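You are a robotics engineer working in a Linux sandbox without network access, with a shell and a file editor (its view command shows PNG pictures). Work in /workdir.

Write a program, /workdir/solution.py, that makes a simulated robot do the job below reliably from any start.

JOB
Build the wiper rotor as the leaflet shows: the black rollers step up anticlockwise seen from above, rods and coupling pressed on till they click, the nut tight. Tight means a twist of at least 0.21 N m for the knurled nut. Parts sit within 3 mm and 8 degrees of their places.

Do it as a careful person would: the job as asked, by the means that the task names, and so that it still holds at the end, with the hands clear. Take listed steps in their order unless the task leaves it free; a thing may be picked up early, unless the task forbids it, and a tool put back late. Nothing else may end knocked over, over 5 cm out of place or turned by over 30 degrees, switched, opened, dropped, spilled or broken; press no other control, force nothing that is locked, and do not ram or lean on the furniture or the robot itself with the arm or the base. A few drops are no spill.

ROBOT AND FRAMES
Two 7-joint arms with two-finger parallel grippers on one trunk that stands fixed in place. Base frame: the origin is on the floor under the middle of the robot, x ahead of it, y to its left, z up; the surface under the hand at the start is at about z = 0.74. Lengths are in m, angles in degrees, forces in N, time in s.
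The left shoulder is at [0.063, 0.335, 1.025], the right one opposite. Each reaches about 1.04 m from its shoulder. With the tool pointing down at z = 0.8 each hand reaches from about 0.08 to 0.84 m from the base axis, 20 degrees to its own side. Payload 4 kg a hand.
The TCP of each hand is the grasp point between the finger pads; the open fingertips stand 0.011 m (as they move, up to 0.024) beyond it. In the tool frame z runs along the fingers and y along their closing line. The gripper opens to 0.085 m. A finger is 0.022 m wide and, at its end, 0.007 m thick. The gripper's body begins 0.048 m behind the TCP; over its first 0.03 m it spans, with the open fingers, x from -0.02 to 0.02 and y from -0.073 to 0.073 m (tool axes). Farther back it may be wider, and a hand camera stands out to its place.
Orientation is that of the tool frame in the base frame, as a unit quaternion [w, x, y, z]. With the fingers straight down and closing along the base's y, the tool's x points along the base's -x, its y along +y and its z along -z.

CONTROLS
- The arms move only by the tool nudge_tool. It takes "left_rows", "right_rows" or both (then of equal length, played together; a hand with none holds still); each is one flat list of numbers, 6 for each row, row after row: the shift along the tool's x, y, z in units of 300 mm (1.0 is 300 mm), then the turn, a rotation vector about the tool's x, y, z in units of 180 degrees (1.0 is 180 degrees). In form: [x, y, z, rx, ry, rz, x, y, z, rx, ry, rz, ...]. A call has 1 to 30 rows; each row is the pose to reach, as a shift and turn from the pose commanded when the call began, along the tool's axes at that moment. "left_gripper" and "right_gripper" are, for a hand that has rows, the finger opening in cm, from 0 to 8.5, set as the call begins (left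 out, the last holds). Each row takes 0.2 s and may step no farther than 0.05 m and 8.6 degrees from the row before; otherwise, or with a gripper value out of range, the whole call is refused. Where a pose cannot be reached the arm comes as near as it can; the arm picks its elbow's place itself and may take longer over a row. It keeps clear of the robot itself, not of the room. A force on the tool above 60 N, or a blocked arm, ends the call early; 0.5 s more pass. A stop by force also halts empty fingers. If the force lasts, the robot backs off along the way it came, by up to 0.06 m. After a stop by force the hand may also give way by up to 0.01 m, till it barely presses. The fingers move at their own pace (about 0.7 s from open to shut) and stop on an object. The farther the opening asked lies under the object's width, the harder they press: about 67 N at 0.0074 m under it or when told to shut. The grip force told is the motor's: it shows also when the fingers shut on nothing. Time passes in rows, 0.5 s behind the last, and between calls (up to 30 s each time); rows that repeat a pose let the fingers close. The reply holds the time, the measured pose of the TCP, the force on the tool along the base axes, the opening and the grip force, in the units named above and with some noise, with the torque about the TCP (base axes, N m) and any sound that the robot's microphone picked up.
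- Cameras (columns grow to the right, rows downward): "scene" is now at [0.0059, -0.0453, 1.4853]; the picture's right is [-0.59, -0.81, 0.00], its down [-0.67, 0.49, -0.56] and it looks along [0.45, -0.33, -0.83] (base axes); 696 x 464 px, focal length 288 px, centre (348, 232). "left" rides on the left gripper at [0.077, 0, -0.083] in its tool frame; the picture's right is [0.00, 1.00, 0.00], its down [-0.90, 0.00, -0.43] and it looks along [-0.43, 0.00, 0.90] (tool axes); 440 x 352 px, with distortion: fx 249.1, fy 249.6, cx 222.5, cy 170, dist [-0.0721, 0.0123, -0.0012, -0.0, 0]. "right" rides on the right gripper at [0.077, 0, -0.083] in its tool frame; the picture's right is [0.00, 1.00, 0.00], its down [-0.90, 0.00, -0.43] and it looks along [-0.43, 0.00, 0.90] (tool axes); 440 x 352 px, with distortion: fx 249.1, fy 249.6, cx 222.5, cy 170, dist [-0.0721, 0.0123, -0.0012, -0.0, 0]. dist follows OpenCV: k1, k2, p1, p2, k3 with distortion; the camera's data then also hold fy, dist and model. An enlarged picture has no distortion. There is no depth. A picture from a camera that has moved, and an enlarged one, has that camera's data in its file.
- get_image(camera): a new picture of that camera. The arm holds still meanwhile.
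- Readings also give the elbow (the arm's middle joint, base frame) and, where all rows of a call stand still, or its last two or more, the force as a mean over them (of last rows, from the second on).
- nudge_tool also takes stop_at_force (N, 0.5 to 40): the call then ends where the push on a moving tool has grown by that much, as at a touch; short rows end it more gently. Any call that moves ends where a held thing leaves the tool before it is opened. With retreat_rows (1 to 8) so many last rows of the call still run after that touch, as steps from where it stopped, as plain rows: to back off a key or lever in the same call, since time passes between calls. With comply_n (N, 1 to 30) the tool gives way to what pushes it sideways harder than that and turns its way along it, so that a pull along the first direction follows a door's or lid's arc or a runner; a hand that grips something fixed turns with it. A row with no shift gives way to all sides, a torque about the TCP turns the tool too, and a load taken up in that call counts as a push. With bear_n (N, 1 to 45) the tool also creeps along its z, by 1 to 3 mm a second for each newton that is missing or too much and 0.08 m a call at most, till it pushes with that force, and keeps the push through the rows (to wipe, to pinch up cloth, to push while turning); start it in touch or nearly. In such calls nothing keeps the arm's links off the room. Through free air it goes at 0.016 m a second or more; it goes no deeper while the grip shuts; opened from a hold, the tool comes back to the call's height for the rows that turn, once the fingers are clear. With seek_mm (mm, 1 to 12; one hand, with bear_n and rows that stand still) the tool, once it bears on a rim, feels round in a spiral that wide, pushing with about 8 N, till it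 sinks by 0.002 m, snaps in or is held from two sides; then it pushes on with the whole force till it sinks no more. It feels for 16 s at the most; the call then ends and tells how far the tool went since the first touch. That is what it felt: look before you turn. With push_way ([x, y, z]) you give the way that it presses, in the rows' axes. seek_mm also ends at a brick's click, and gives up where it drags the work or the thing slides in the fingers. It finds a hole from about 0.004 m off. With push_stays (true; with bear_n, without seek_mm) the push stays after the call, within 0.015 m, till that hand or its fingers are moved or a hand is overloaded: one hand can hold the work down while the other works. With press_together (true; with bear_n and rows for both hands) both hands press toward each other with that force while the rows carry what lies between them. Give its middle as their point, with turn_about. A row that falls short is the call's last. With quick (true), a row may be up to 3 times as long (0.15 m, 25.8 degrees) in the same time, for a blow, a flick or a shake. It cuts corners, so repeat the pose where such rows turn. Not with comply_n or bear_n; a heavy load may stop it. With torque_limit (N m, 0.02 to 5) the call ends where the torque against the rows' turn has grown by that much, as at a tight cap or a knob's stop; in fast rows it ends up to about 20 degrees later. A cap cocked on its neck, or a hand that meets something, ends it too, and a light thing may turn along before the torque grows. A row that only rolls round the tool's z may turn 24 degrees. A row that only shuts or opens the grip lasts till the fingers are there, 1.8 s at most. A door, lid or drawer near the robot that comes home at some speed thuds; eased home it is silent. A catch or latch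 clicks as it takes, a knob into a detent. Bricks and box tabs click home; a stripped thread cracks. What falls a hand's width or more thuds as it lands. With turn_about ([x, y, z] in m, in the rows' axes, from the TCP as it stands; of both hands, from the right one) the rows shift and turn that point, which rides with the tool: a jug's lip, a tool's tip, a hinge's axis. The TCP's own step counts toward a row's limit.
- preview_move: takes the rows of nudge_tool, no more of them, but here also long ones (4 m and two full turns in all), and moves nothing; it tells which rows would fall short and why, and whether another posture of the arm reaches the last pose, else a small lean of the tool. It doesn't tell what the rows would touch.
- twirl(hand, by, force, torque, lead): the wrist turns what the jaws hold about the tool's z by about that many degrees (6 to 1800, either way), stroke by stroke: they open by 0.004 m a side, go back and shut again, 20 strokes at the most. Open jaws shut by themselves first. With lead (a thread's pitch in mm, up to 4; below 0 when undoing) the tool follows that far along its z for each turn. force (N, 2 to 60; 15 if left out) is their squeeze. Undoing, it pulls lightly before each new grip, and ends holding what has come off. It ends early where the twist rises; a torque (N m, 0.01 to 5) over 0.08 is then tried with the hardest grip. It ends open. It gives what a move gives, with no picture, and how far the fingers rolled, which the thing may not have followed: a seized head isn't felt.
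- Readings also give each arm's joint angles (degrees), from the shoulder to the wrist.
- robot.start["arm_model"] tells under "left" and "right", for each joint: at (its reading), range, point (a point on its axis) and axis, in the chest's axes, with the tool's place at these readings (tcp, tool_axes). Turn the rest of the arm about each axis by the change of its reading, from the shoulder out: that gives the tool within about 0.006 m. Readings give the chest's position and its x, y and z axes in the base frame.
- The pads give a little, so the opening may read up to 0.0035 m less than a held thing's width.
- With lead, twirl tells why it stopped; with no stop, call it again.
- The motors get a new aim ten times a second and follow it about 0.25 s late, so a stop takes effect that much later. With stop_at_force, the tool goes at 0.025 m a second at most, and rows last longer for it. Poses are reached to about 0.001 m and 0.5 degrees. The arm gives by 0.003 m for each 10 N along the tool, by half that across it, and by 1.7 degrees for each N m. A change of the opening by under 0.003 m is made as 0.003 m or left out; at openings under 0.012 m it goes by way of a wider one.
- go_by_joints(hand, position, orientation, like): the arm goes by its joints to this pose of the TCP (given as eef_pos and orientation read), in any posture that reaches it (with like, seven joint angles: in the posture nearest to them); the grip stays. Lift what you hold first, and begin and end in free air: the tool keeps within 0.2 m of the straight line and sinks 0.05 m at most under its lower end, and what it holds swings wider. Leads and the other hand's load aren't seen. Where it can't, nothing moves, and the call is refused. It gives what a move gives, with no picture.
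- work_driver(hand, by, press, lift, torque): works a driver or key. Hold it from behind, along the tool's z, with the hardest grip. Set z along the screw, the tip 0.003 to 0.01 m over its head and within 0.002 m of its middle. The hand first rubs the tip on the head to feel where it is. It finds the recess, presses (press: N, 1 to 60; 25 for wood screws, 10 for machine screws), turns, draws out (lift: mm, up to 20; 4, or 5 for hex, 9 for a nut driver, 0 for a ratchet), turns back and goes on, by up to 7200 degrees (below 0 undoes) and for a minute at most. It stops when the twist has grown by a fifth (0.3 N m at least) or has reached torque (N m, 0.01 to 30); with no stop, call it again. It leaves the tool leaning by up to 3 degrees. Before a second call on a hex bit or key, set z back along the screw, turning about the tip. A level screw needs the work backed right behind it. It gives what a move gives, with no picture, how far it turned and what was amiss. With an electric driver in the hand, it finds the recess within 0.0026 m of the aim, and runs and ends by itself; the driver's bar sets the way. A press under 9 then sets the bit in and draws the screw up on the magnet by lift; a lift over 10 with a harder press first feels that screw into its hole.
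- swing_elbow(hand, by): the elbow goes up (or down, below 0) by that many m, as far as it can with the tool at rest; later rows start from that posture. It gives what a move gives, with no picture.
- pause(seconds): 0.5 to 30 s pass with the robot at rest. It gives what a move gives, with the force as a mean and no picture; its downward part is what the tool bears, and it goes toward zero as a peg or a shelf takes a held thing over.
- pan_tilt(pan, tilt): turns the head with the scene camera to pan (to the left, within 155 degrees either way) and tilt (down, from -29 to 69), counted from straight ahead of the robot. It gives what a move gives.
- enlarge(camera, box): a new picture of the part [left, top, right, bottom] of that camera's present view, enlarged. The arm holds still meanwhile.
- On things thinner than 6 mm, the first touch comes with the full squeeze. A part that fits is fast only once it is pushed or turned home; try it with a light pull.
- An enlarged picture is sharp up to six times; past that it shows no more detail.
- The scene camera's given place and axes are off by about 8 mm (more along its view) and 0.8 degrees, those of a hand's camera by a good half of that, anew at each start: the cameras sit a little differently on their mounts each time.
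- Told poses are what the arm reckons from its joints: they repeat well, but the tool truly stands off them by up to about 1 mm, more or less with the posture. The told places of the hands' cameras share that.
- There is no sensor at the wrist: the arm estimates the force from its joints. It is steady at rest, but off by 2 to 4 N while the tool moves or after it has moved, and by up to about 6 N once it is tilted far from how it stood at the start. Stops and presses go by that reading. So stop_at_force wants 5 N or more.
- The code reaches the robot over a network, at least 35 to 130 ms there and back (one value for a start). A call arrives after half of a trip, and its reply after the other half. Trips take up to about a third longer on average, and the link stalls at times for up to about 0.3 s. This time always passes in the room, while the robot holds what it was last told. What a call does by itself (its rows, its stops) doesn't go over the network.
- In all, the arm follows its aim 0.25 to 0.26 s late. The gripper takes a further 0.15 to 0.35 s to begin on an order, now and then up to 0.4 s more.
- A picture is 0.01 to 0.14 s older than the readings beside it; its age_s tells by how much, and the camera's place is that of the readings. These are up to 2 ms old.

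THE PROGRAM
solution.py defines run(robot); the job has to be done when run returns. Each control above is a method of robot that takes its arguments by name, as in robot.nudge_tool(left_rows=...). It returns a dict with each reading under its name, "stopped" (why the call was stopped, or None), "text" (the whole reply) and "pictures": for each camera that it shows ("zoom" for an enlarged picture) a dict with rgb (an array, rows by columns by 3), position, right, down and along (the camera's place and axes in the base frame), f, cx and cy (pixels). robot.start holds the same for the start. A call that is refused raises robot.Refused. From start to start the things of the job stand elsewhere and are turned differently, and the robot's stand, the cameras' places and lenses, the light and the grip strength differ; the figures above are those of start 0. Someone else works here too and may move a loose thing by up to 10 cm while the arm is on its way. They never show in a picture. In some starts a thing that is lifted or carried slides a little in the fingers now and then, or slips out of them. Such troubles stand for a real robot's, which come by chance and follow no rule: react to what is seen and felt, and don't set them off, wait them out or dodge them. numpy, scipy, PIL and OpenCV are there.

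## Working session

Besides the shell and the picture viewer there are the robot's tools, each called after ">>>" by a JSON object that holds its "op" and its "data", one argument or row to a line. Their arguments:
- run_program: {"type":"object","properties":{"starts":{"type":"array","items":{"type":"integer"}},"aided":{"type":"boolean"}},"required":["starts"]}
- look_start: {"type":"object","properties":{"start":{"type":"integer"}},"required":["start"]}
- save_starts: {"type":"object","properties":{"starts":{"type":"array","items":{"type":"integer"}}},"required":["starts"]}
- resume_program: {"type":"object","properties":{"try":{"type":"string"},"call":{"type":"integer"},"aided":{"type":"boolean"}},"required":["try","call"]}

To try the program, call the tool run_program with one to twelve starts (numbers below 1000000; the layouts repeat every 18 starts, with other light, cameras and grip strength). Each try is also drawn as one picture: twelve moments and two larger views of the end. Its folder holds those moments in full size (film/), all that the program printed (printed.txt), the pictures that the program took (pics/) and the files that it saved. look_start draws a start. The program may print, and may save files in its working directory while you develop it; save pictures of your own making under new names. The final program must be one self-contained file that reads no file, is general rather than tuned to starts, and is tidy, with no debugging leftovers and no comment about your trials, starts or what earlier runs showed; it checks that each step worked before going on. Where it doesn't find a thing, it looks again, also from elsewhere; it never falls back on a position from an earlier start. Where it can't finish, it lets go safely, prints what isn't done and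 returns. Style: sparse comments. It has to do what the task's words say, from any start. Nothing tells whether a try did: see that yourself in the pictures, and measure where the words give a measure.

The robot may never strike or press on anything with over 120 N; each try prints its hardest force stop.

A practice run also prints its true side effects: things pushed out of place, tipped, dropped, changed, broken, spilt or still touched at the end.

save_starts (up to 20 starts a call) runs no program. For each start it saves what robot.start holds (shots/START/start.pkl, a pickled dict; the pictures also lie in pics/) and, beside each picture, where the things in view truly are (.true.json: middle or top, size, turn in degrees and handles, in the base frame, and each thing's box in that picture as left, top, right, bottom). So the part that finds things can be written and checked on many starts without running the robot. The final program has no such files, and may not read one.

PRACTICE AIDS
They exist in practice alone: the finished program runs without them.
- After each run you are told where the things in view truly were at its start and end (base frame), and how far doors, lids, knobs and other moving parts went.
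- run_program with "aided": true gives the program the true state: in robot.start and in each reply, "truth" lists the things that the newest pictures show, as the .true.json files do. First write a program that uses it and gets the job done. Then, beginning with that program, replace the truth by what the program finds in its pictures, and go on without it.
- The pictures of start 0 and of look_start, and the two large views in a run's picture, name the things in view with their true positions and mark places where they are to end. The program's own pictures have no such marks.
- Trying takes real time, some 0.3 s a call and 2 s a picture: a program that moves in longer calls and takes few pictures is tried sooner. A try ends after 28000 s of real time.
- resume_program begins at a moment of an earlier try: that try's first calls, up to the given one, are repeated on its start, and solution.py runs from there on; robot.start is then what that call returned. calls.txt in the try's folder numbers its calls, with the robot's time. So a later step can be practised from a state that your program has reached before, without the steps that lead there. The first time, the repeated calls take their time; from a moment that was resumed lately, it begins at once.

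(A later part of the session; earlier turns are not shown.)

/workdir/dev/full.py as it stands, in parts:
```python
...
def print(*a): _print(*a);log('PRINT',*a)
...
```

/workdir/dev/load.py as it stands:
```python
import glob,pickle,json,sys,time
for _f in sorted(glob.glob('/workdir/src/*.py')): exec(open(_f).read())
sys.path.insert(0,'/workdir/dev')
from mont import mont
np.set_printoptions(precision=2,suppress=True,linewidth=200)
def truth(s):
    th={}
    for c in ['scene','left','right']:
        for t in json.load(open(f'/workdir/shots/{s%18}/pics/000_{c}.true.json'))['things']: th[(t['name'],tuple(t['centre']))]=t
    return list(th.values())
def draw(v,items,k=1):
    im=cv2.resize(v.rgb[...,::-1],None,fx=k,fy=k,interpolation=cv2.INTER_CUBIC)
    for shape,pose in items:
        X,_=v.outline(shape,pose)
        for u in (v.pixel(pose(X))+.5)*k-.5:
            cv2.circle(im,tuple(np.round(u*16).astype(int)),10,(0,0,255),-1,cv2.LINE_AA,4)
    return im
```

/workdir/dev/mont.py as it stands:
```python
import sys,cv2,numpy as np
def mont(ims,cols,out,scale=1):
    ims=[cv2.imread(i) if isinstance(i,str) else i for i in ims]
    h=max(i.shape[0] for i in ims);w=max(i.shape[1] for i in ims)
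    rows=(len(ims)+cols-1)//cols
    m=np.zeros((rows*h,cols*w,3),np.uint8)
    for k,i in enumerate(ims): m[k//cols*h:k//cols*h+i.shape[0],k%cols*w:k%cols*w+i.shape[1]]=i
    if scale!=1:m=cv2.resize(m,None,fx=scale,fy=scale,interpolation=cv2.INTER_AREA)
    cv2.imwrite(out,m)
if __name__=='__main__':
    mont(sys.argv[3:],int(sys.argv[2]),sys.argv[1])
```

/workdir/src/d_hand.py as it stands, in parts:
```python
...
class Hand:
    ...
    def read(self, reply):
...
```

```bash
cd /workdir && awk '/stroke \(/{f=1} /== coupling/{f=0} f' runs/017_start3/log.txt | head -52 | cut -c1-135 | sed 's/ d \[.*sup/ sup/'
```

```text
  stroke (0, np.float64(248.70366218591838), 120)
play<go<lift t=623.9 [ 487.4 -264.4  962.3] F [-1.   1.8  0.9] w 42.3 g 0 
play<go<travel t=625.0 [ 487.6 -264.8  972.5] F [ 0.2  1.3 -0.9] w 42.3 g 0 
jump<travel<tighten t=628.4 [ 487.1 -264.9  971.8] F [ 0.7  1.1 -0.2] w 42.3 g 0  [ 6 21 -3 95  1 64 59]
  [79] fit measure_rotor [ 487.1 -264.3  740.7] y 64.8 sup 0.80
play<tighten<fit_part t=630.0 [ 487.  -263.7  936. ] F [-1.3  1.6 -0.8] w 42.3 g 0 
play<grip<tighten t=631.6 [ 487.2 -263.8  936.2] F [-1.   1.6 -0.3] w 31.6 g 38 
play<screw<tighten t=635.2 [ 487.3 -265.1  935.6] F [ 0.4 -0.6  3.9] w 31.6 g 38 
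  [80] fit measure_rotor [ 487.3 -264.7  740.7] y 64.4 sup 0.77
  follows False wound 120 tq 0.27 yaw 64.8 [ 26.4  23.9  25.5  99.7 -11.8  59.  -47.7]
play<grip<let_go t=638.0 [ 487.3 -265.5  935.8] F [-0.3  1.4 -0.3] w 42.0 g 0 
play<tighten<fit_part t=642.8 [ 486.8 -263.2  933.3] F [-0.9  1.9 -0.3] w 42.0 g 0 
play<grip<tighten t=644.6 [ 487.5 -263.6  933. ] F [ 0.3  0.9 -0.4] w 31.6 g 38 
play<screw<tighten t=648.1 [ 487.7 -265.8  932.6] F [ 0.9 -2.7  3.8] w 31.6 g 38 
  [81] fit measure_rotor [ 487.3 -264.7  740.8] y 64.4 sup 0.77
  follows False wound 240 tq 0.17 yaw 64.8 [ 26.3  24.3  25.2  99.7 -11.5  58.7 -48.4]
play<grip<let_go t=650.8 [ 487.9 -265.7  932.8] F [-0.1  0.9  0.2] w 41.7 g 0 
play<tighten<fit_part t=655.5 [ 486.  -261.3  932.2] F [-0.2  0.9 -0.3] w 41.7 g 0 
play<grip<tighten t=657.1 [ 487.8 -262.4  932.8] F [3.2 0.6 0.7] w 31.6 g 38 
play<screw<tighten t=660.6 [ 487.8 -266.7  932.1] F [ 2.3 -4.8  2.3] w 31.6 g 37 
  [82] fit measure_rotor [ 486.4 -264.7  740.6] y 63.8 sup 0.79
  follows False wound 360 tq 0.17 yaw 64.8 [ 25.8  24.2  24.8 100.  -11.5  58.4 -48.5]
play<grip<let_go t=663.3 [ 487.7 -266.9  932.1] F [-1.3  1.9 -0.1] w 41.7 g 0 
play<tighten<fit_part t=668.0 [ 485.7 -258.8  931.7] F [-1.1  0.9  0.5] w 41.7 g 0 
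play<grip<tighten t=670.1 [ 488.  -259.8  932.1] F [ 3.2  0.6 -1.3] w 31.6 g 38 
play<screw<tighten t=673.6 [ 484.5 -263.6  931.4] F [-2.9 -5.5  4.1] w 31.6 g 38 
  [83] fit measure_rotor [ 481.6 -259.7  740.4] y 60.5 sup 0.81
  follows True wound 480 tq 0.26 yaw 60.5 [ 25.9  24.   24.1 100.3 -11.1  58.2 -48.9]
play<screw<tighten t=675.2 [ 484.5 -264.1  931.5] F [-3.4 -5.8  4.6] w 31.6 g 37 
play<screw<tighten t=676.0 [ 484.4 -264.1  931.4] F [-2.5 -7.4  3.5] w 31.6 g 37 
play<screw<tighten t=676.7 [ 484.2 -264.2  931.4] F [-4.1 -6.7  5.2] w 31.6 g 38 
play<screw<tighten t=677.6 [ 484.2 -264.1  931.4] F [-4.6 -6.9  5.3] w 31.6 g 37 
  [84] fit measure_rotor [ 481.6 -259.4  739.8] y 60.4 sup 0.81
  follows False wound 488 tq 0.25 yaw 60.5 [ 27.2  24.3  26.  100.3 -12.   58.6 -56. ]
play<bear<let_go t=680.2 [ 484.1 -264.2  931.3] F [-3.4 -6.4  1.6] w 31.6 g 37 
play<grip<let_go t=681.9 [ 484.  -264.4  931.3] F [0.1 0.7 0.1] w 42.3 g 0 
play<tighten<fit_part t=687.1 [ 483.6 -255.2  932.6] F [1.  2.8 0.5] w 42.3 g 0 
play<grip<tighten t=688.6 [ 483.3 -255.1  932.6] F [1.  2.4 0.3] w 30.8 g 38 
play<screw<tighten t=692.2 [ 482.7 -257.4  932.1] F [-2.4 -3.9  4.1] w 30.8 g 37 
  [85] fit measure_rotor [ 479.3 -252.8  740.3] y 57.0 sup 0.79
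  follows False wound 608 tq 0.18 yaw 60.5 [ 26.1  23.4  23.2 100.9 -10.8  57.6 -50.2]
play<grip<let_go t=694.8 [ 482.3 -257.3  932. ] F [ 0.1 -0.1 -0.5] w 42.3 g 0 
play<tighten<fit_part t=699.5 [ 482.2 -256.9  931.1] F [-1.2  1.2 -2.2] w 42.3 g 0 
play<grip<tighten t=700.9 [ 478.4 -255.1  930.8] F [-6.8  2.6  1.3] w 30.8 g 38 
play<screw<tighten t=704.4 [ 479.8 -251.8  930.2] F [-4.8  8.6  2.6] w 30.8 g 38 
  [86] fit measure_rotor [ 481.7 -252.9  740.5] y 55.6 sup 0.77
  follows True wound 728 tq 0.13 yaw 55.6 [ 25.7  23.5  22.5 101.  -11.5  57.7 -49.2]
play<screw<tighten t=706.0 [ 480.3 -251.8  930.3] F [-6.3  9.3  3. ] w 30.8 g 38 
play<screw<tighten t=706.8 [ 480.4 -251.8  930.3] F [-4.7  9.2  3. ] w 30.8 g 37 
play<screw<tighten t=707.5 [ 480.4 -251.7  930.3] F [-5.   9.5  4.1] w 30.8 g 38 
play<screw<tighten t=708.2 [ 480.3 -251.5  930.2] F [-6.1  7.5  3.3] w 30.8 g 38 
  [87] fit measure_rotor [ 481.6 -252.7  740.4] y 55.6 sup 0.81
```

```bash
cd /workdir
cat > /tmp/a.py <<'EOF'
exec(open('/workdir/dev/load.py').read())
V=pickle.load(open('/workdir/runs/017_start4/views.pkl','rb'))
print([(i,v[0]) for i,v in enumerate(V)][14:40])
ims=[V[i][1]['rgb'][...,::-1] for i in (len(V)-3,len(V)-1)]
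cv2.imwrite('/tmp/m.png',np.hstack(ims))
EOF
python /tmp/a.py; cat dev/t5.py; python -c "
import json;print(json.load(open('/workdir/shots/0/pics/000_scene.true.json'))['things'][:2])"
```

```text
[(14, 8), (15, 9), (16, 10), (17, 10), (18, 10), (19, 10), (20, 10), (21, 10), (22, 10), (23, 11), (24, 12), (25, 13), (26, 14), (27, 14), (28, 14), (29, 14), (30, 14), (31, 14), (32, 14), (33, 14), (34, 14), (35, 14), (36, 14), (37, 14), (38, 14), (39, 14)]
exec(open('/workdir/dev/load.py').read())
names={'thrust ring':RING,'short roller':BLACK,'long roller':WHITE,'top spider':SPIDER,'distributor dish':DISH}
rows={k:[] for k in LOOSE};false={k:[] for k in LOOSE}
for s in [0,1,2,5,8,12,13,17]:
    pics=pickle.load(open(f'runs/005_start{s}/pics.pkl','rb'));T=truth(s)
    t0=time.time()
    for pic in pics:
        v=View(pic,np.zeros(6));v.boxes=gripper_boxes(85)
        px=v.rgb.reshape(-1,3).astype(float);g=np.log((px[:,1]+5)/(px[:,0]+5));mat=np.median(px[g>0.12],0)
        for k in LOOSE:
            z=max(r[2] for r in k.shape.rims) if k is not DISH else 12
            tv=TopView(v,BENCH+z)
            for sc,p in tv.match(*flat_outline(k.shape,z),0.4):
                c=v.colour(circle(p[0],p[1],BENCH+k.height,k.face,24)[0])
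                if c is None: continue
                l=np.log((c+3)/(mat+3));f=[sc,l.mean(),l[0]-l[1],l[1]-l[2]]
                near=[t for t in T if np.hypot(t['centre'][0]*1000-p[0],t['centre'][1]*1000-p[1])<(22 if t['name']=='top spider' else 12) and names.get(t['name']) is k]
                if near or (k in(NUT,COUPLING) and f[3]>.3 and sc>.6): rows[k].append(f+[s])
                else: false[k].append(f+[s,p[0],p[1]])
    print(s,mat,round(time.time()-t0,1))
for k in LOOSE:
    a=np.array(rows[k]);print(k.label,len(a),'min',a.min(0)[:4],'p10',np.percentile(a,10,0)[:4],'max',a.max(0)[:4])
    f=np.array(false[k]);lo,hi=a.min(0)[1:4]-[.2,.1,.1],a.max(0)[1:4]+[.2,.1,.1]
    if len(f):
        f=f[((f[:,1:4]>lo)&(f[:,1:4]<hi)).all(1)];print('  false',len(f),f[np.argsort(-f[:,0])][:3].round(2).tolist())
[{'name': 'rotor shaft', 'centre': [0.406, -0.404, 0.836], 'size': [0.12, 0.12, 0.192], 'yaw': -105.0, 'tilt': 0, 'foot_top_z': [0.74, 0.932], 'box': [346, 177, 384, 236]}, {'name': 'thrust ring', 'centre': [0.559, -0.084, 0.744], 'size': [0.022, 0.022, 0.009], 'yaw': -110.0, 'tilt': 0, 'foot_top_z': [0.74, 0.749], 'box': [247, 234, 255, 241]}]
```

View /tmp/m.png

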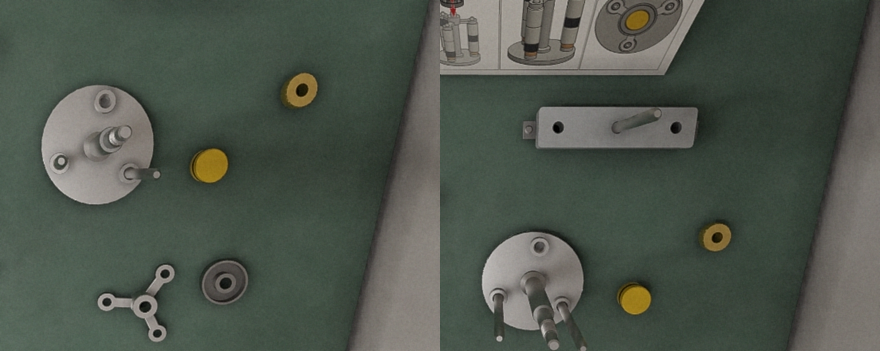

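```bash
cd /workdir && wc -l src/*.py dev/*.py && ls runs | tail -20
```

```text
   227 src/a_geom.py
   210 src/b_vision.py
    87 src/c_find.py
   171 src/d_hand.py
   101 src/e_plan.py
   587 src/f_job.py
    30 dev/base.py
    35 dev/debug.py
    34 dev/e1.py
    45 dev/e2.py
    15 dev/e3.py
    11 dev/e4.py
    27 dev/e5.py
    33 dev/e6.py
    20 dev/e7.py
    17 dev/e8.py
    35 dev/full.py
    20 dev/ik.py
    26 dev/kin.py
    17 dev/load.py
    30 dev/mc.py
   181 dev/mock.py
    11 dev/mont.py
    20 dev/t1.py
    29 dev/t2.py
    23 dev/t3.py
    30 dev/t4.py
    25 dev/t5.py
    33 dev/t6.py
    19 dev/t7.py
    67 dev/v0.py
  2216 total
013_start0
013_start1
013_start13
013_start15
013_start4
013_start8
014_start0
014_start1
014_start14
014_start15
014_start4
014_start8
015_start8
016_start8
017_start0
017_start1
017_start15
017_start3
017_start4
017_start6
```

```bash
cd /workdir && cat src/a_geom.py src/b_vision.py
```

```text
"""Builds the wiper rotor with the right arm, guided by its hand camera.

Lengths are in mm and angles in degrees; the robot's own units appear only in Hand.
"""
import cv2
import numpy as np
from scipy.optimize import least_squares
from scipy.spatial.transform import Rotation

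UP = np.array([0.0, 0.0, 1.0])
BENCH = 740.0


class Trouble(Exception):
    """A step did not work; it may be tried again."""


class GiveUp(Exception):
    """The job cannot be carried on."""


def vec(*values):
    return np.array(values, float)


def norm(v):
    return float(np.linalg.norm(v))


def wrap(angle, period=360.0):
    return (angle + period / 2) % period - period / 2


def bearing(v):
    return float(np.degrees(np.arctan2(v[1], v[0])))


def heading(angle):
    return vec(np.cos(np.radians(angle)), np.sin(np.radians(angle)), 0)


def turn(v):
    return Rotation.from_rotvec(v, degrees=True).as_matrix()


def turn_of(R):
    return Rotation.from_matrix(R).as_rotvec(degrees=True)


def tool_axes(yaw, tilt=0.0):
    """Fingers down and leaning towards yaw by tilt; the camera is on the side opposite to yaw."""
    return turn(UP * yaw) @ turn([0, -tilt, 0]) @ np.diag([-1.0, 1.0, -1.0])


class Pose:
    def __init__(self, p=(0, 0, 0), R=np.eye(3)):
        self.p, self.R = np.array(p, float), R

    def __call__(self, points):
        return np.asarray(points) @ self.R.T + self.p

    def __mul__(self, other):
        return Pose(self(other.p), self.R @ other.R)

    def inverse(self):
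        return Pose(-self.p @ self.R, self.R.T)

    def local(self, points):
        return (np.asarray(points) - self.p) @ self.R

    def shifted(self, d):
        return Pose(self.p + d, self.R)

    def varied(self, x):
        return Pose(self.p + self.R @ x[:3], self.R @ turn(x[3:]))

    @property
    def yaw(self):
        return bearing(self.R[:, 0])

    @property
    def lean(self):
        return float(np.degrees(np.arccos(np.clip(self.R[2, 2], -1, 1))))


def upright(p, yaw=0.0):
    return Pose(p, turn(UP * yaw))


def circle(x, y, z, r, n):
    a = np.linspace(0, 2 * np.pi, n, endpoint=False)
    out = np.stack([np.cos(a), np.sin(a), 0 * a], 1)
    return vec(x, y, z) + r * out, np.cross(UP, out)


def segment(a, b, step):
    a, b = vec(*a), vec(*b)
    t = np.linspace(0, 1, max(2, int(norm(b - a) / step) + 1))[:, None]
    return a + t * (b - a), (b - a) / norm(b - a) + 0 * t


class Shape:
    """Circular rims (x, y, z, r), upright cylinders (x, y, z0, z1, r) and straight edges.

    Walls show their sides as edges; cores only hide what is behind them.
    """

    def __init__(self, rims=(), walls=(), cores=(), lines=()):
        self.rims, self.walls, self.cores, self.lines = list(rims), list(walls), list(cores), list(lines)

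    def __add__(self, other):
        return Shape(self.rims + other.rims, self.walls + other.walls,
                     self.cores + other.cores, self.lines + other.lines)

    def at(self, x, y, z):
        def move(cylinders):
            return [(a + x, b + y, z0 + z, z1 + z, r) for a, b, z0, z1, r in cylinders]
        return Shape([(a + x, b + y, c + z, r) for a, b, c, r in self.rims], move(self.walls), move(self.cores),
                     [(vec(*a) + (x, y, z), vec(*b) + (x, y, z)) for a, b in self.lines])

    def solid(self):
        return Shape(cores=self.walls + self.cores)

    def hides(self, points, eye):
        hidden = np.zeros(len(points), bool)
        d = eye - points
        d[np.abs(d[:, 2]) < 1e-6, 2] = 1e-6
        for x, y, z0, z1, r in self.walls + self.cores:
            ends = np.clip((vec(z0 + 0.3, z1 - 0.3) - points[:, 2:]) / d[:, 2:], 0, 1)
            t0, t1 = ends.min(1), ends.max(1)
            o = points[:, :2] - (x, y)
            t = np.clip(-(o * d[:, :2]).sum(1) / ((d[:, :2] ** 2).sum(1) + 1e-9), t0, t1)
            hidden |= (np.linalg.norm(o + t[:, None] * d[:, :2], axis=1) < r - 0.3) & (t1 > t0)
        return hidden

    def outline(self, eye):
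        """The edge points seen from eye, and the edges' directions."""
        curves = [circle(*rim, int(np.clip(4 * rim[3], 24, 120))) for rim in self.rims]
        curves += [segment(a, b, 2.5) for a, b in self.lines]
        for x, y, z0, z1, r in self.walls:
            d = eye[:2] - (x, y)
            half = np.degrees(np.arccos(min(1.0, r / max(norm(d), 1e-6))))
            for side in (-1, 1):
                foot = vec(x, y, 0) + r * heading(bearing(d) + side * half)
                curves.append(segment(foot + UP * (z0 + 1), foot + UP * (z1 - 1), 2.5))
        points, along = np.vstack([c[0] for c in curves]), np.vstack([c[1] for c in curves])
        seen = ~self.hides(points, eye)
        return points[seen], along[seen]

    def tops(self):
        """Points round the top of each cylinder, for keeping clear of it."""
        return np.vstack([circle(x, y, z1, r, int(np.clip(r, 8, 40)))[0] for x, y, _, z1, r in self.walls + self.cores])


def sleeve(height, radius, bore):
    return Shape([(0, 0, height, radius - 0.5), (0, 0, height, bore), (0, 0, 0.3, radius)],
                 [(0, 0, 0, height, radius)])


def marks(shape):
    """The part of the shape's outline that tells how it is turned."""
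    return Shape([rim for rim in shape.rims if rim[0] or rim[1]], shape.walls, shape.cores)


PITCH_RADIUS = 44.0
SOCKETS = [PITCH_RADIUS * heading(120 * k) for k in range(3)]
SOCKET_TOP = 20.0
SHOULDER = 123.0
SHAFT_TOP = 192.0
ROD_FOOT = 4.5
COUPLING_FOOT = 178.0
THREAD_PITCH = 1.75
THREAD_RUN = 10.5
RACK_TOP = 30.0
RACK_SLOTS = [vec(0, y, 0) for y in (60, 0, -60)]


def spider_shape():
    shape = Shape([(0, 0, 20, 14.3), (0, 0, 20, 7.25)], cores=[(0, 0, 0, 20, 15)])
    for s in SOCKETS:
        side = np.cross(UP, s) * 5.5 / PITCH_RADIUS
        shape += Shape([(s[0], s[1], 8, 11), (s[0], s[1], 8, 5.6)], cores=[(s[0], s[1], 0, 8, 11)],
                       lines=[(0.4 * s + k * side + 8 * UP, 0.75 * s + k * side + 8 * UP) for k in (-1, 1)])
    return shape


class Kind:
    def __init__(self, label, count, height, width, pinch, shape, face=0, colour=None, least=0.6, slide=0):
        self.label, self.count, self.height, self.width, self.shape = label, count, height, width, shape
        self.pinch = pinch      # height of the fingertips over its foot
        self.face = face        # radius of a circle on the top face, where its colour is read
        self.colour = colour    # ranges of lightness and yellowness against the mat
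        self.least = least      # how well its edges have to match
        self.hull = np.vstack([shape.tops(), shape.tops() * (1, 1, 0)])
        self.slide = slide      # how far it may slide down its rod once let go


STEEL, YELLOW = ((-0.6, 3), (-0.4, 0.1)), ((-0.5, 3), (0.2, 3))
ROD = Kind('guide rod', 3, 135, 10, 103, Shape([(0, 0, 135, 2.5), (0, 0, 0.5, 5)], [(0, 0, 0, 129, 5)], [(0, 0, 129, 135, 3)]))
RING = Kind('thrust ring', 3, 9, 22, 0.5, Shape([(0, 0, 9, 10.5), (0, 0, 9, 6.5)], cores=[(0, 0, 0, 9, 11)]),
            8.5, ((0, 3), (0.03, 0.7)), slide=65)
BLACK = Kind('black roller', 3, 20, 26, 3, sleeve(20, 13, 7.5), 10, ((-4, 0.3), (-0.45, 0.1)), 0.42, slide=55)
WHITE = Kind('white roller', 6, 36, 26, 14, sleeve(36, 13, 7.5), 10, ((0.5, 3), (-0.4, 0.05)), 0.7, slide=45)
SPIDER = Kind('top spider', 1, 20, 30, 10, spider_shape(), 11, STEEL, 0.5)
DISH = Kind('distributor dish', 1, 14, 54, 1.2, Shape([(0, 0, 12, 27), (0, 0, 12, 24.4), (0, 0, 14, 12), (0, 0, 14, 7.25)],
                                                      cores=[(0, 0, 0, 12, 27), (0, 0, 0, 14, 12)]), 9.6, STEEL, 0.5)
NUT = Kind('knurled nut', 1, 17, 32, 5, Shape([(0, 0, 17, 15.3), (0, 0, 17, 6.25)], cores=[(0, 0, 0, 17, 16)]), 11, YELLOW, 0.7)
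COUPLING = Kind('coupling', 1, 22, 34, 5, Shape([(0, 0, 22, 16.4)], [(0, 0, 0, 22, 17)]), 4, YELLOW, 0.7)
LOOSE = [RING, BLACK, WHITE, SPIDER, DISH, NUT, COUPLING]

DISC = Shape([(0, 0, 12, 60)], cores=[(0, 0, 0, 12, 60)])
SHAFT = Shape(cores=[(0, 0, 12, 20, 15), (0, 0, 20, SHOULDER, 10.3), (0, 0, SHOULDER, 156, 7.3),
                     (0, 0, 156, 174, 6.3), (0, 0, 174, SHAFT_TOP, 5)])
BOSSES = Shape([(x, y, SOCKET_TOP, r) for x, y, _ in SOCKETS for r in (10.5, 6.7)],
               cores=[(x, y, 12, SOCKET_TOP, 11) for x, y, _ in SOCKETS])
RACK = Shape(cores=[(0, y, 0, RACK_TOP, 19) for y in range(-60, 61, 15)],
             lines=[((x, -75, RACK_TOP), (x, 75, RACK_TOP)) for x in (-19, 19)]
             + [((-15, y, RACK_TOP), (15, y, RACK_TOP)) for y in (-79.5, 79.5)])


# The bench's fixed things, from the rack's middle.
WALL = -240.0
LEAFLET_FOOT, LEAFLET_END = 48.0, -60.0
FURNITURE = np.vstack([
    RACK.tops(),
    [(LEAFLET_FOOT + 0.52 * z, y, z) for y in range(-60, 390, 18) for z in range(0, 290, 18)],
    [(x, y, 100) for x in range(-170, 0, 20) for y in range(480, 600, 20)]])

# ---------------------------------------------------------------- seeing

MOUNT = Pose((76.7, 0, -83.0), np.stack([vec(0, 1, 0), vec(-0.9026, 0, -0.4305), vec(-0.4305, 0, 0.9026)], 1))
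FRAME = (440, 352)
LENS_F, LENS_CENTRE = 249.3, vec(222.5, 170)


def sample(image, uv, how=cv2.INTER_LINEAR):
    return cv2.remap(image, uv.astype(np.float32), None, how, borderMode=cv2.BORDER_CONSTANT)


def edge_field(log_image, valid=None):
    """Edge directions as doubled angles, near unit length at every clear edge."""
    gx = cv2.Sobel(log_image, cv2.CV_32F, 1, 0) / 8
    gy = cv2.Sobel(log_image, cv2.CV_32F, 0, 1) / 8
    field = np.dstack([(gx * gx - gy * gy).sum(2), (2 * gx * gy).sum(2)])
    power = np.linalg.norm(field, axis=2)
    floor = 12 * np.median(power if valid is None else power[valid]) + 2e-4
    field /= (power + floor)[..., None]
    return field if valid is None else field * valid[..., None]


def doubled(normals):
    return np.stack([normals[:, 0] ** 2 - normals[:, 1] ** 2, 2 * normals[:, 0] * normals[:, 1]], 1)


class View:
    """An undistorted picture from the hand camera."""

    def __init__(self, picture, trim):
        axes = np.stack([picture['right'], picture['down'], picture['along']], 1)
        self.told = Pose(1000 * np.asarray(picture['position']), Rotation.from_matrix(axes).as_matrix())
        self.tool = self.told * MOUNT.inverse()
        self.eye = self.told.varied(trim)
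        self.f, self.centre = picture['f'], vec(picture['cx'], picture['cy']) - 0.5
        self.rgb = np.ascontiguousarray(picture['rgb'][..., :3])
        self.log = cv2.GaussianBlur(np.log(self.rgb.astype(np.float32) + 20), (0, 0), 0.8)
        self.field = edge_field(self.log)
        self.noise = float(np.median(np.linalg.norm(np.diff(self.log, axis=1), axis=2)))
        self.boxes = np.zeros((0, 2, 3))
        green = self.rgb[::2, ::2][self.log[::2, ::2, 1] - self.log[::2, ::2, 0] > 0.09]
        self.mat = np.median(green, axis=0) if len(green) > 200 else vec(60, 85, 70)

    def pixel(self, points):
        d = self.eye.local(points)
        return d[..., :2] / np.maximum(d[..., 2:], 1.0) * self.f + self.centre

    def ground(self, uv, z):
        uv = np.asarray(uv, float)
        d = np.concatenate([(uv - self.centre) / self.f, np.ones(uv.shape[:-1] + (1,))], -1) @ self.eye.R.T
        return self.eye.p + d * (z - self.eye.p[2]) / np.minimum(d[..., 2:], -0.2)

    def scale(self, point):
        return self.f / max(self.eye.local(point)[2], 1.0)

    def shows(self, points, margin=4):
        """Which points are in the picture and not behind the gripper."""
        uv = self.pixel(points)
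        inside = (uv > margin).all(-1) & (uv < vec(*self.rgb.shape[1::-1]) - margin).all(-1)
        eye = self.tool.local(self.eye.p)
        d = self.tool.local(points) - eye + 1e-9
        for low, high in self.boxes:
            a, b = (low - eye) / d, (high - eye) / d
            enter, leave = np.minimum(a, b).max(-1), np.maximum(a, b).min(-1)
            inside &= ~((enter < leave) & (enter < 1) & (leave > 0))
        return inside

    def outline(self, shape, pose, screens=()):
        points, along = shape.outline(pose.local(self.eye.p))
        seen = self.shows(pose(points))
        for other, where in screens:
            seen &= ~other.hides(where.local(pose(points)), where.local(self.eye.p))
        return points[seen], along[seen]

    def normals(self, pose, points, along):
        uv = self.pixel(pose(points))
        t = self.pixel(pose(points + 0.1 * along)) - uv
        t /= np.linalg.norm(t, axis=1)[:, None] + 1e-12
        return uv, t[:, ::-1] * (1, -1)

    def edges(self, pose, points, along, reach):
        """The nearest clear edge across each outline point: its pixel, the normal and a weight."""
        uv, n = self.normals(pose, points, along)
        if not len(uv):
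            return uv, n, np.zeros(0)
        k = np.arange(-np.ceil(reach) - 1.5, np.ceil(reach) + 1.6, 0.5)
        line = uv[:, None] + n[:, None] * k[:, None]
        profile = sum(sample(self.log, line + a * n[:, None, ::-1] * (1, -1), cv2.INTER_CUBIC) for a in (-1.5, 0, 1.5)) / 3
        g, k = np.linalg.norm(profile[:, 2:] - profile[:, :-2], axis=2), k[1:-1]
        least = max(0.025, 2.2 * self.noise)
        peak = (g[:, 1:-1] >= g[:, 2:]) & (g[:, 1:-1] > g[:, :-2]) & (g[:, 1:-1] > least) & (g[:, 1:-1] < 3)
        merit = peak * np.sqrt(g[:, 1:-1]) * np.exp(-0.5 * (k[1:-1] / reach) ** 2)
        i, j = np.arange(len(uv)), merit.argmax(1) + 1
        a, b, c = g[i, j - 1], g[i, j], g[i, j + 1]
        found = merit.max(1) > 0
        offset = found * (k[j] + 0.25 * np.clip((a - c) / np.minimum(a - 2 * b + c, -1e-9), -2, 2))
        return uv + n * offset[:, None], n, found * np.minimum(1, b / (3 * least))

    def support(self, shape, pose, screens=(), slack=0.5):
        """The share of the visible outline that has an edge within slack."""
        points, along = self.outline(shape, pose, screens)
        if len(points) < 10:
            return 0.0
        limit = max(1.0, slack * self.scale(pose(points.mean(0))))
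        uv, n, w = self.edges(pose, points, along, limit)
        aligned = (sample(self.field, uv[None])[0] * doubled(n)).sum(1) > 0.1
        return float(np.mean((w > 0) & aligned & (np.linalg.norm(uv - self.pixel(pose(points)), axis=1) < limit)))

    def search(self, shape, poses, shifts, step, screens=()):
        """The best match among the poses, each tried with all the shifts."""
        field = cv2.GaussianBlur(self.field, (0, 0), max(0.5, 0.4 * step * self.scale(poses[0].p)))
        best, merit = poses[0], -np.inf
        for pose in poses:
            points, along = self.outline(shape, pose, screens)
            if len(points) < 10:
                continue
            n = doubled(self.normals(pose, points, along)[1])
            score = (sample(field, self.pixel(pose(points)[None] + shifts[:, None])) * n).sum(2).mean(1)
            if score.max() > merit:
                best, merit = pose.shifted(shifts[score.argmax()]), score.max()
        return best

    def colour(self, points):
        """The median colour of those points that can be seen."""
        points = points[self.shows(points, 1)]
        if len(points) < 3:
            return None
        return np.median(sample(self.rgb, self.pixel(points)[None])[0], axis=0)


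def grid(a, b, reach_a, reach_b, step):
    i, j = np.meshgrid(np.arange(-(reach_a // step), reach_a // step + 1), np.arange(-(reach_b // step), reach_b // step + 1))
    return step * (i.reshape(-1, 1) * vec(*a) + j.reshape(-1, 1) * vec(*b))


def level_grid(reach, step):
    return grid((1, 0, 0), (0, 1, 0), reach, reach, step)


def fit(views, shape, pose, spread, reach=2.0, screens=(), trim=None, trim_spread=None, prior=None):
    """Settles the pose on the edges in the views; spread is how far each of its six numbers may go from prior.

    With trim, the camera's mounting error is fitted too and returned as well.
    """
    prior = prior or pose
    sigma = np.maximum(np.concatenate([spread, [] if trim is None else trim_spread]), 1e-3)
    start = prior.inverse() * pose
    x = np.concatenate([start.p, turn_of(start.R), [] if trim is None else trim])

    def place(x):
        if trim is not None:
            for view in views:
                view.eye = view.told.varied(x[6:])
        return prior.varied(x[:6])

    def project(x):
        now = place(x)
        return np.vstack([view.pixel(now(points)) for view, (points, _) in zip(views, outlines)])

    widest = max(2.0, reach * views[0].scale(pose.p))
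    for pixels in np.geomspace(widest, 1.5, 5):
        now = place(x)
        outlines = [view.outline(shape, now, screens) for view in views]
        uv, n, w = map(np.concatenate, zip(*[view.edges(now, *o, pixels) for view, o in zip(views, outlines)]))
        if w.sum() < 5:
            break
        base = project(x)
        J = np.stack([((project(x + 0.01 * e) - base) * n).sum(1) * 100 for e in np.eye(len(x))], 1) * sigma
        r0, step, soft = ((base - uv) * n).sum(1), np.zeros(len(x)), max(0.5, pixels / 3)
        for _ in range(4):
            weight = 0.1 * w / (soft ** 2 + (r0 + J @ step) ** 2)
            step = -np.linalg.solve(J.T @ (J * weight[:, None]) + np.eye(len(x)), J.T @ (weight * r0) + x / sigma)
        x = x + sigma * step
    return place(x) if trim is None else (place(x), x[6:])


class TopView:
    """A picture redrawn as from straight above, true to scale (1 px = 1 mm) at one height."""

    def __init__(self, view, z):
        h, w = view.rgb.shape[:2]
        corners = view.ground([(0, 0), (w, 0), (0, h), (w, h)], z)
        low = np.maximum(corners.min(0), view.eye.p - 480)
        high = np.minimum(corners.max(0), view.eye.p + 480)
        x, y = np.meshgrid(np.arange(low[0], high[0]), np.arange(low[1], high[1]))
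        self.points = np.dstack([x, y, z + 0 * x])
        self.valid = np.repeat(np.repeat(view.shows(self.points[::4, ::4]), 4, 0), 4, 1)[:x.shape[0], :x.shape[1]]
        self.valid = cv2.erode(self.valid.astype(np.uint8), np.ones((5, 5), np.uint8)) > 0
        blur = 0.5 * view.scale(view.ground((w / 2, h / 2), z))
        source = cv2.GaussianBlur(view.log, (0, 0), blur) if blur > 0.6 else view.log
        self.field = edge_field(sample(source, view.pixel(self.points)), self.valid if self.valid.any() else None)

    def match(self, points, along, least):
        """Places where the outline, seen from above, matches at least that well."""
        half = int(np.abs(points[:, :2]).max()) + 3
        kernel = np.zeros((2 * half + 1, 2 * half + 1, 2), np.float32)
        cell = np.round(points[:, :2]).astype(int) + half
        np.add.at(kernel, (cell[:, 1], cell[:, 0]), -doubled(along) / len(points))
        score = sum(cv2.filter2D(self.field[..., c], -1, kernel[..., c], borderType=cv2.BORDER_CONSTANT) for c in (0, 1))
        peaks = np.argwhere((score > least) & (score >= cv2.dilate(score, np.ones((13, 13), np.uint8))))
        return [(float(score[i, j]), self.points[i, j]) for i, j in peaks]


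def flat_outline(shape, z):
    """The shape's edges at about that height, closely sampled."""
    curves = [circle(*rim, int(8 * rim[3])) for rim in shape.rims if abs(rim[2] - z) < 1]
    curves += [segment(a, b, 1) for a, b in shape.lines if abs(a[2] - z) < 1]
    return np.vstack([c[0] for c in curves]), np.vstack([c[1] for c in curves])
```

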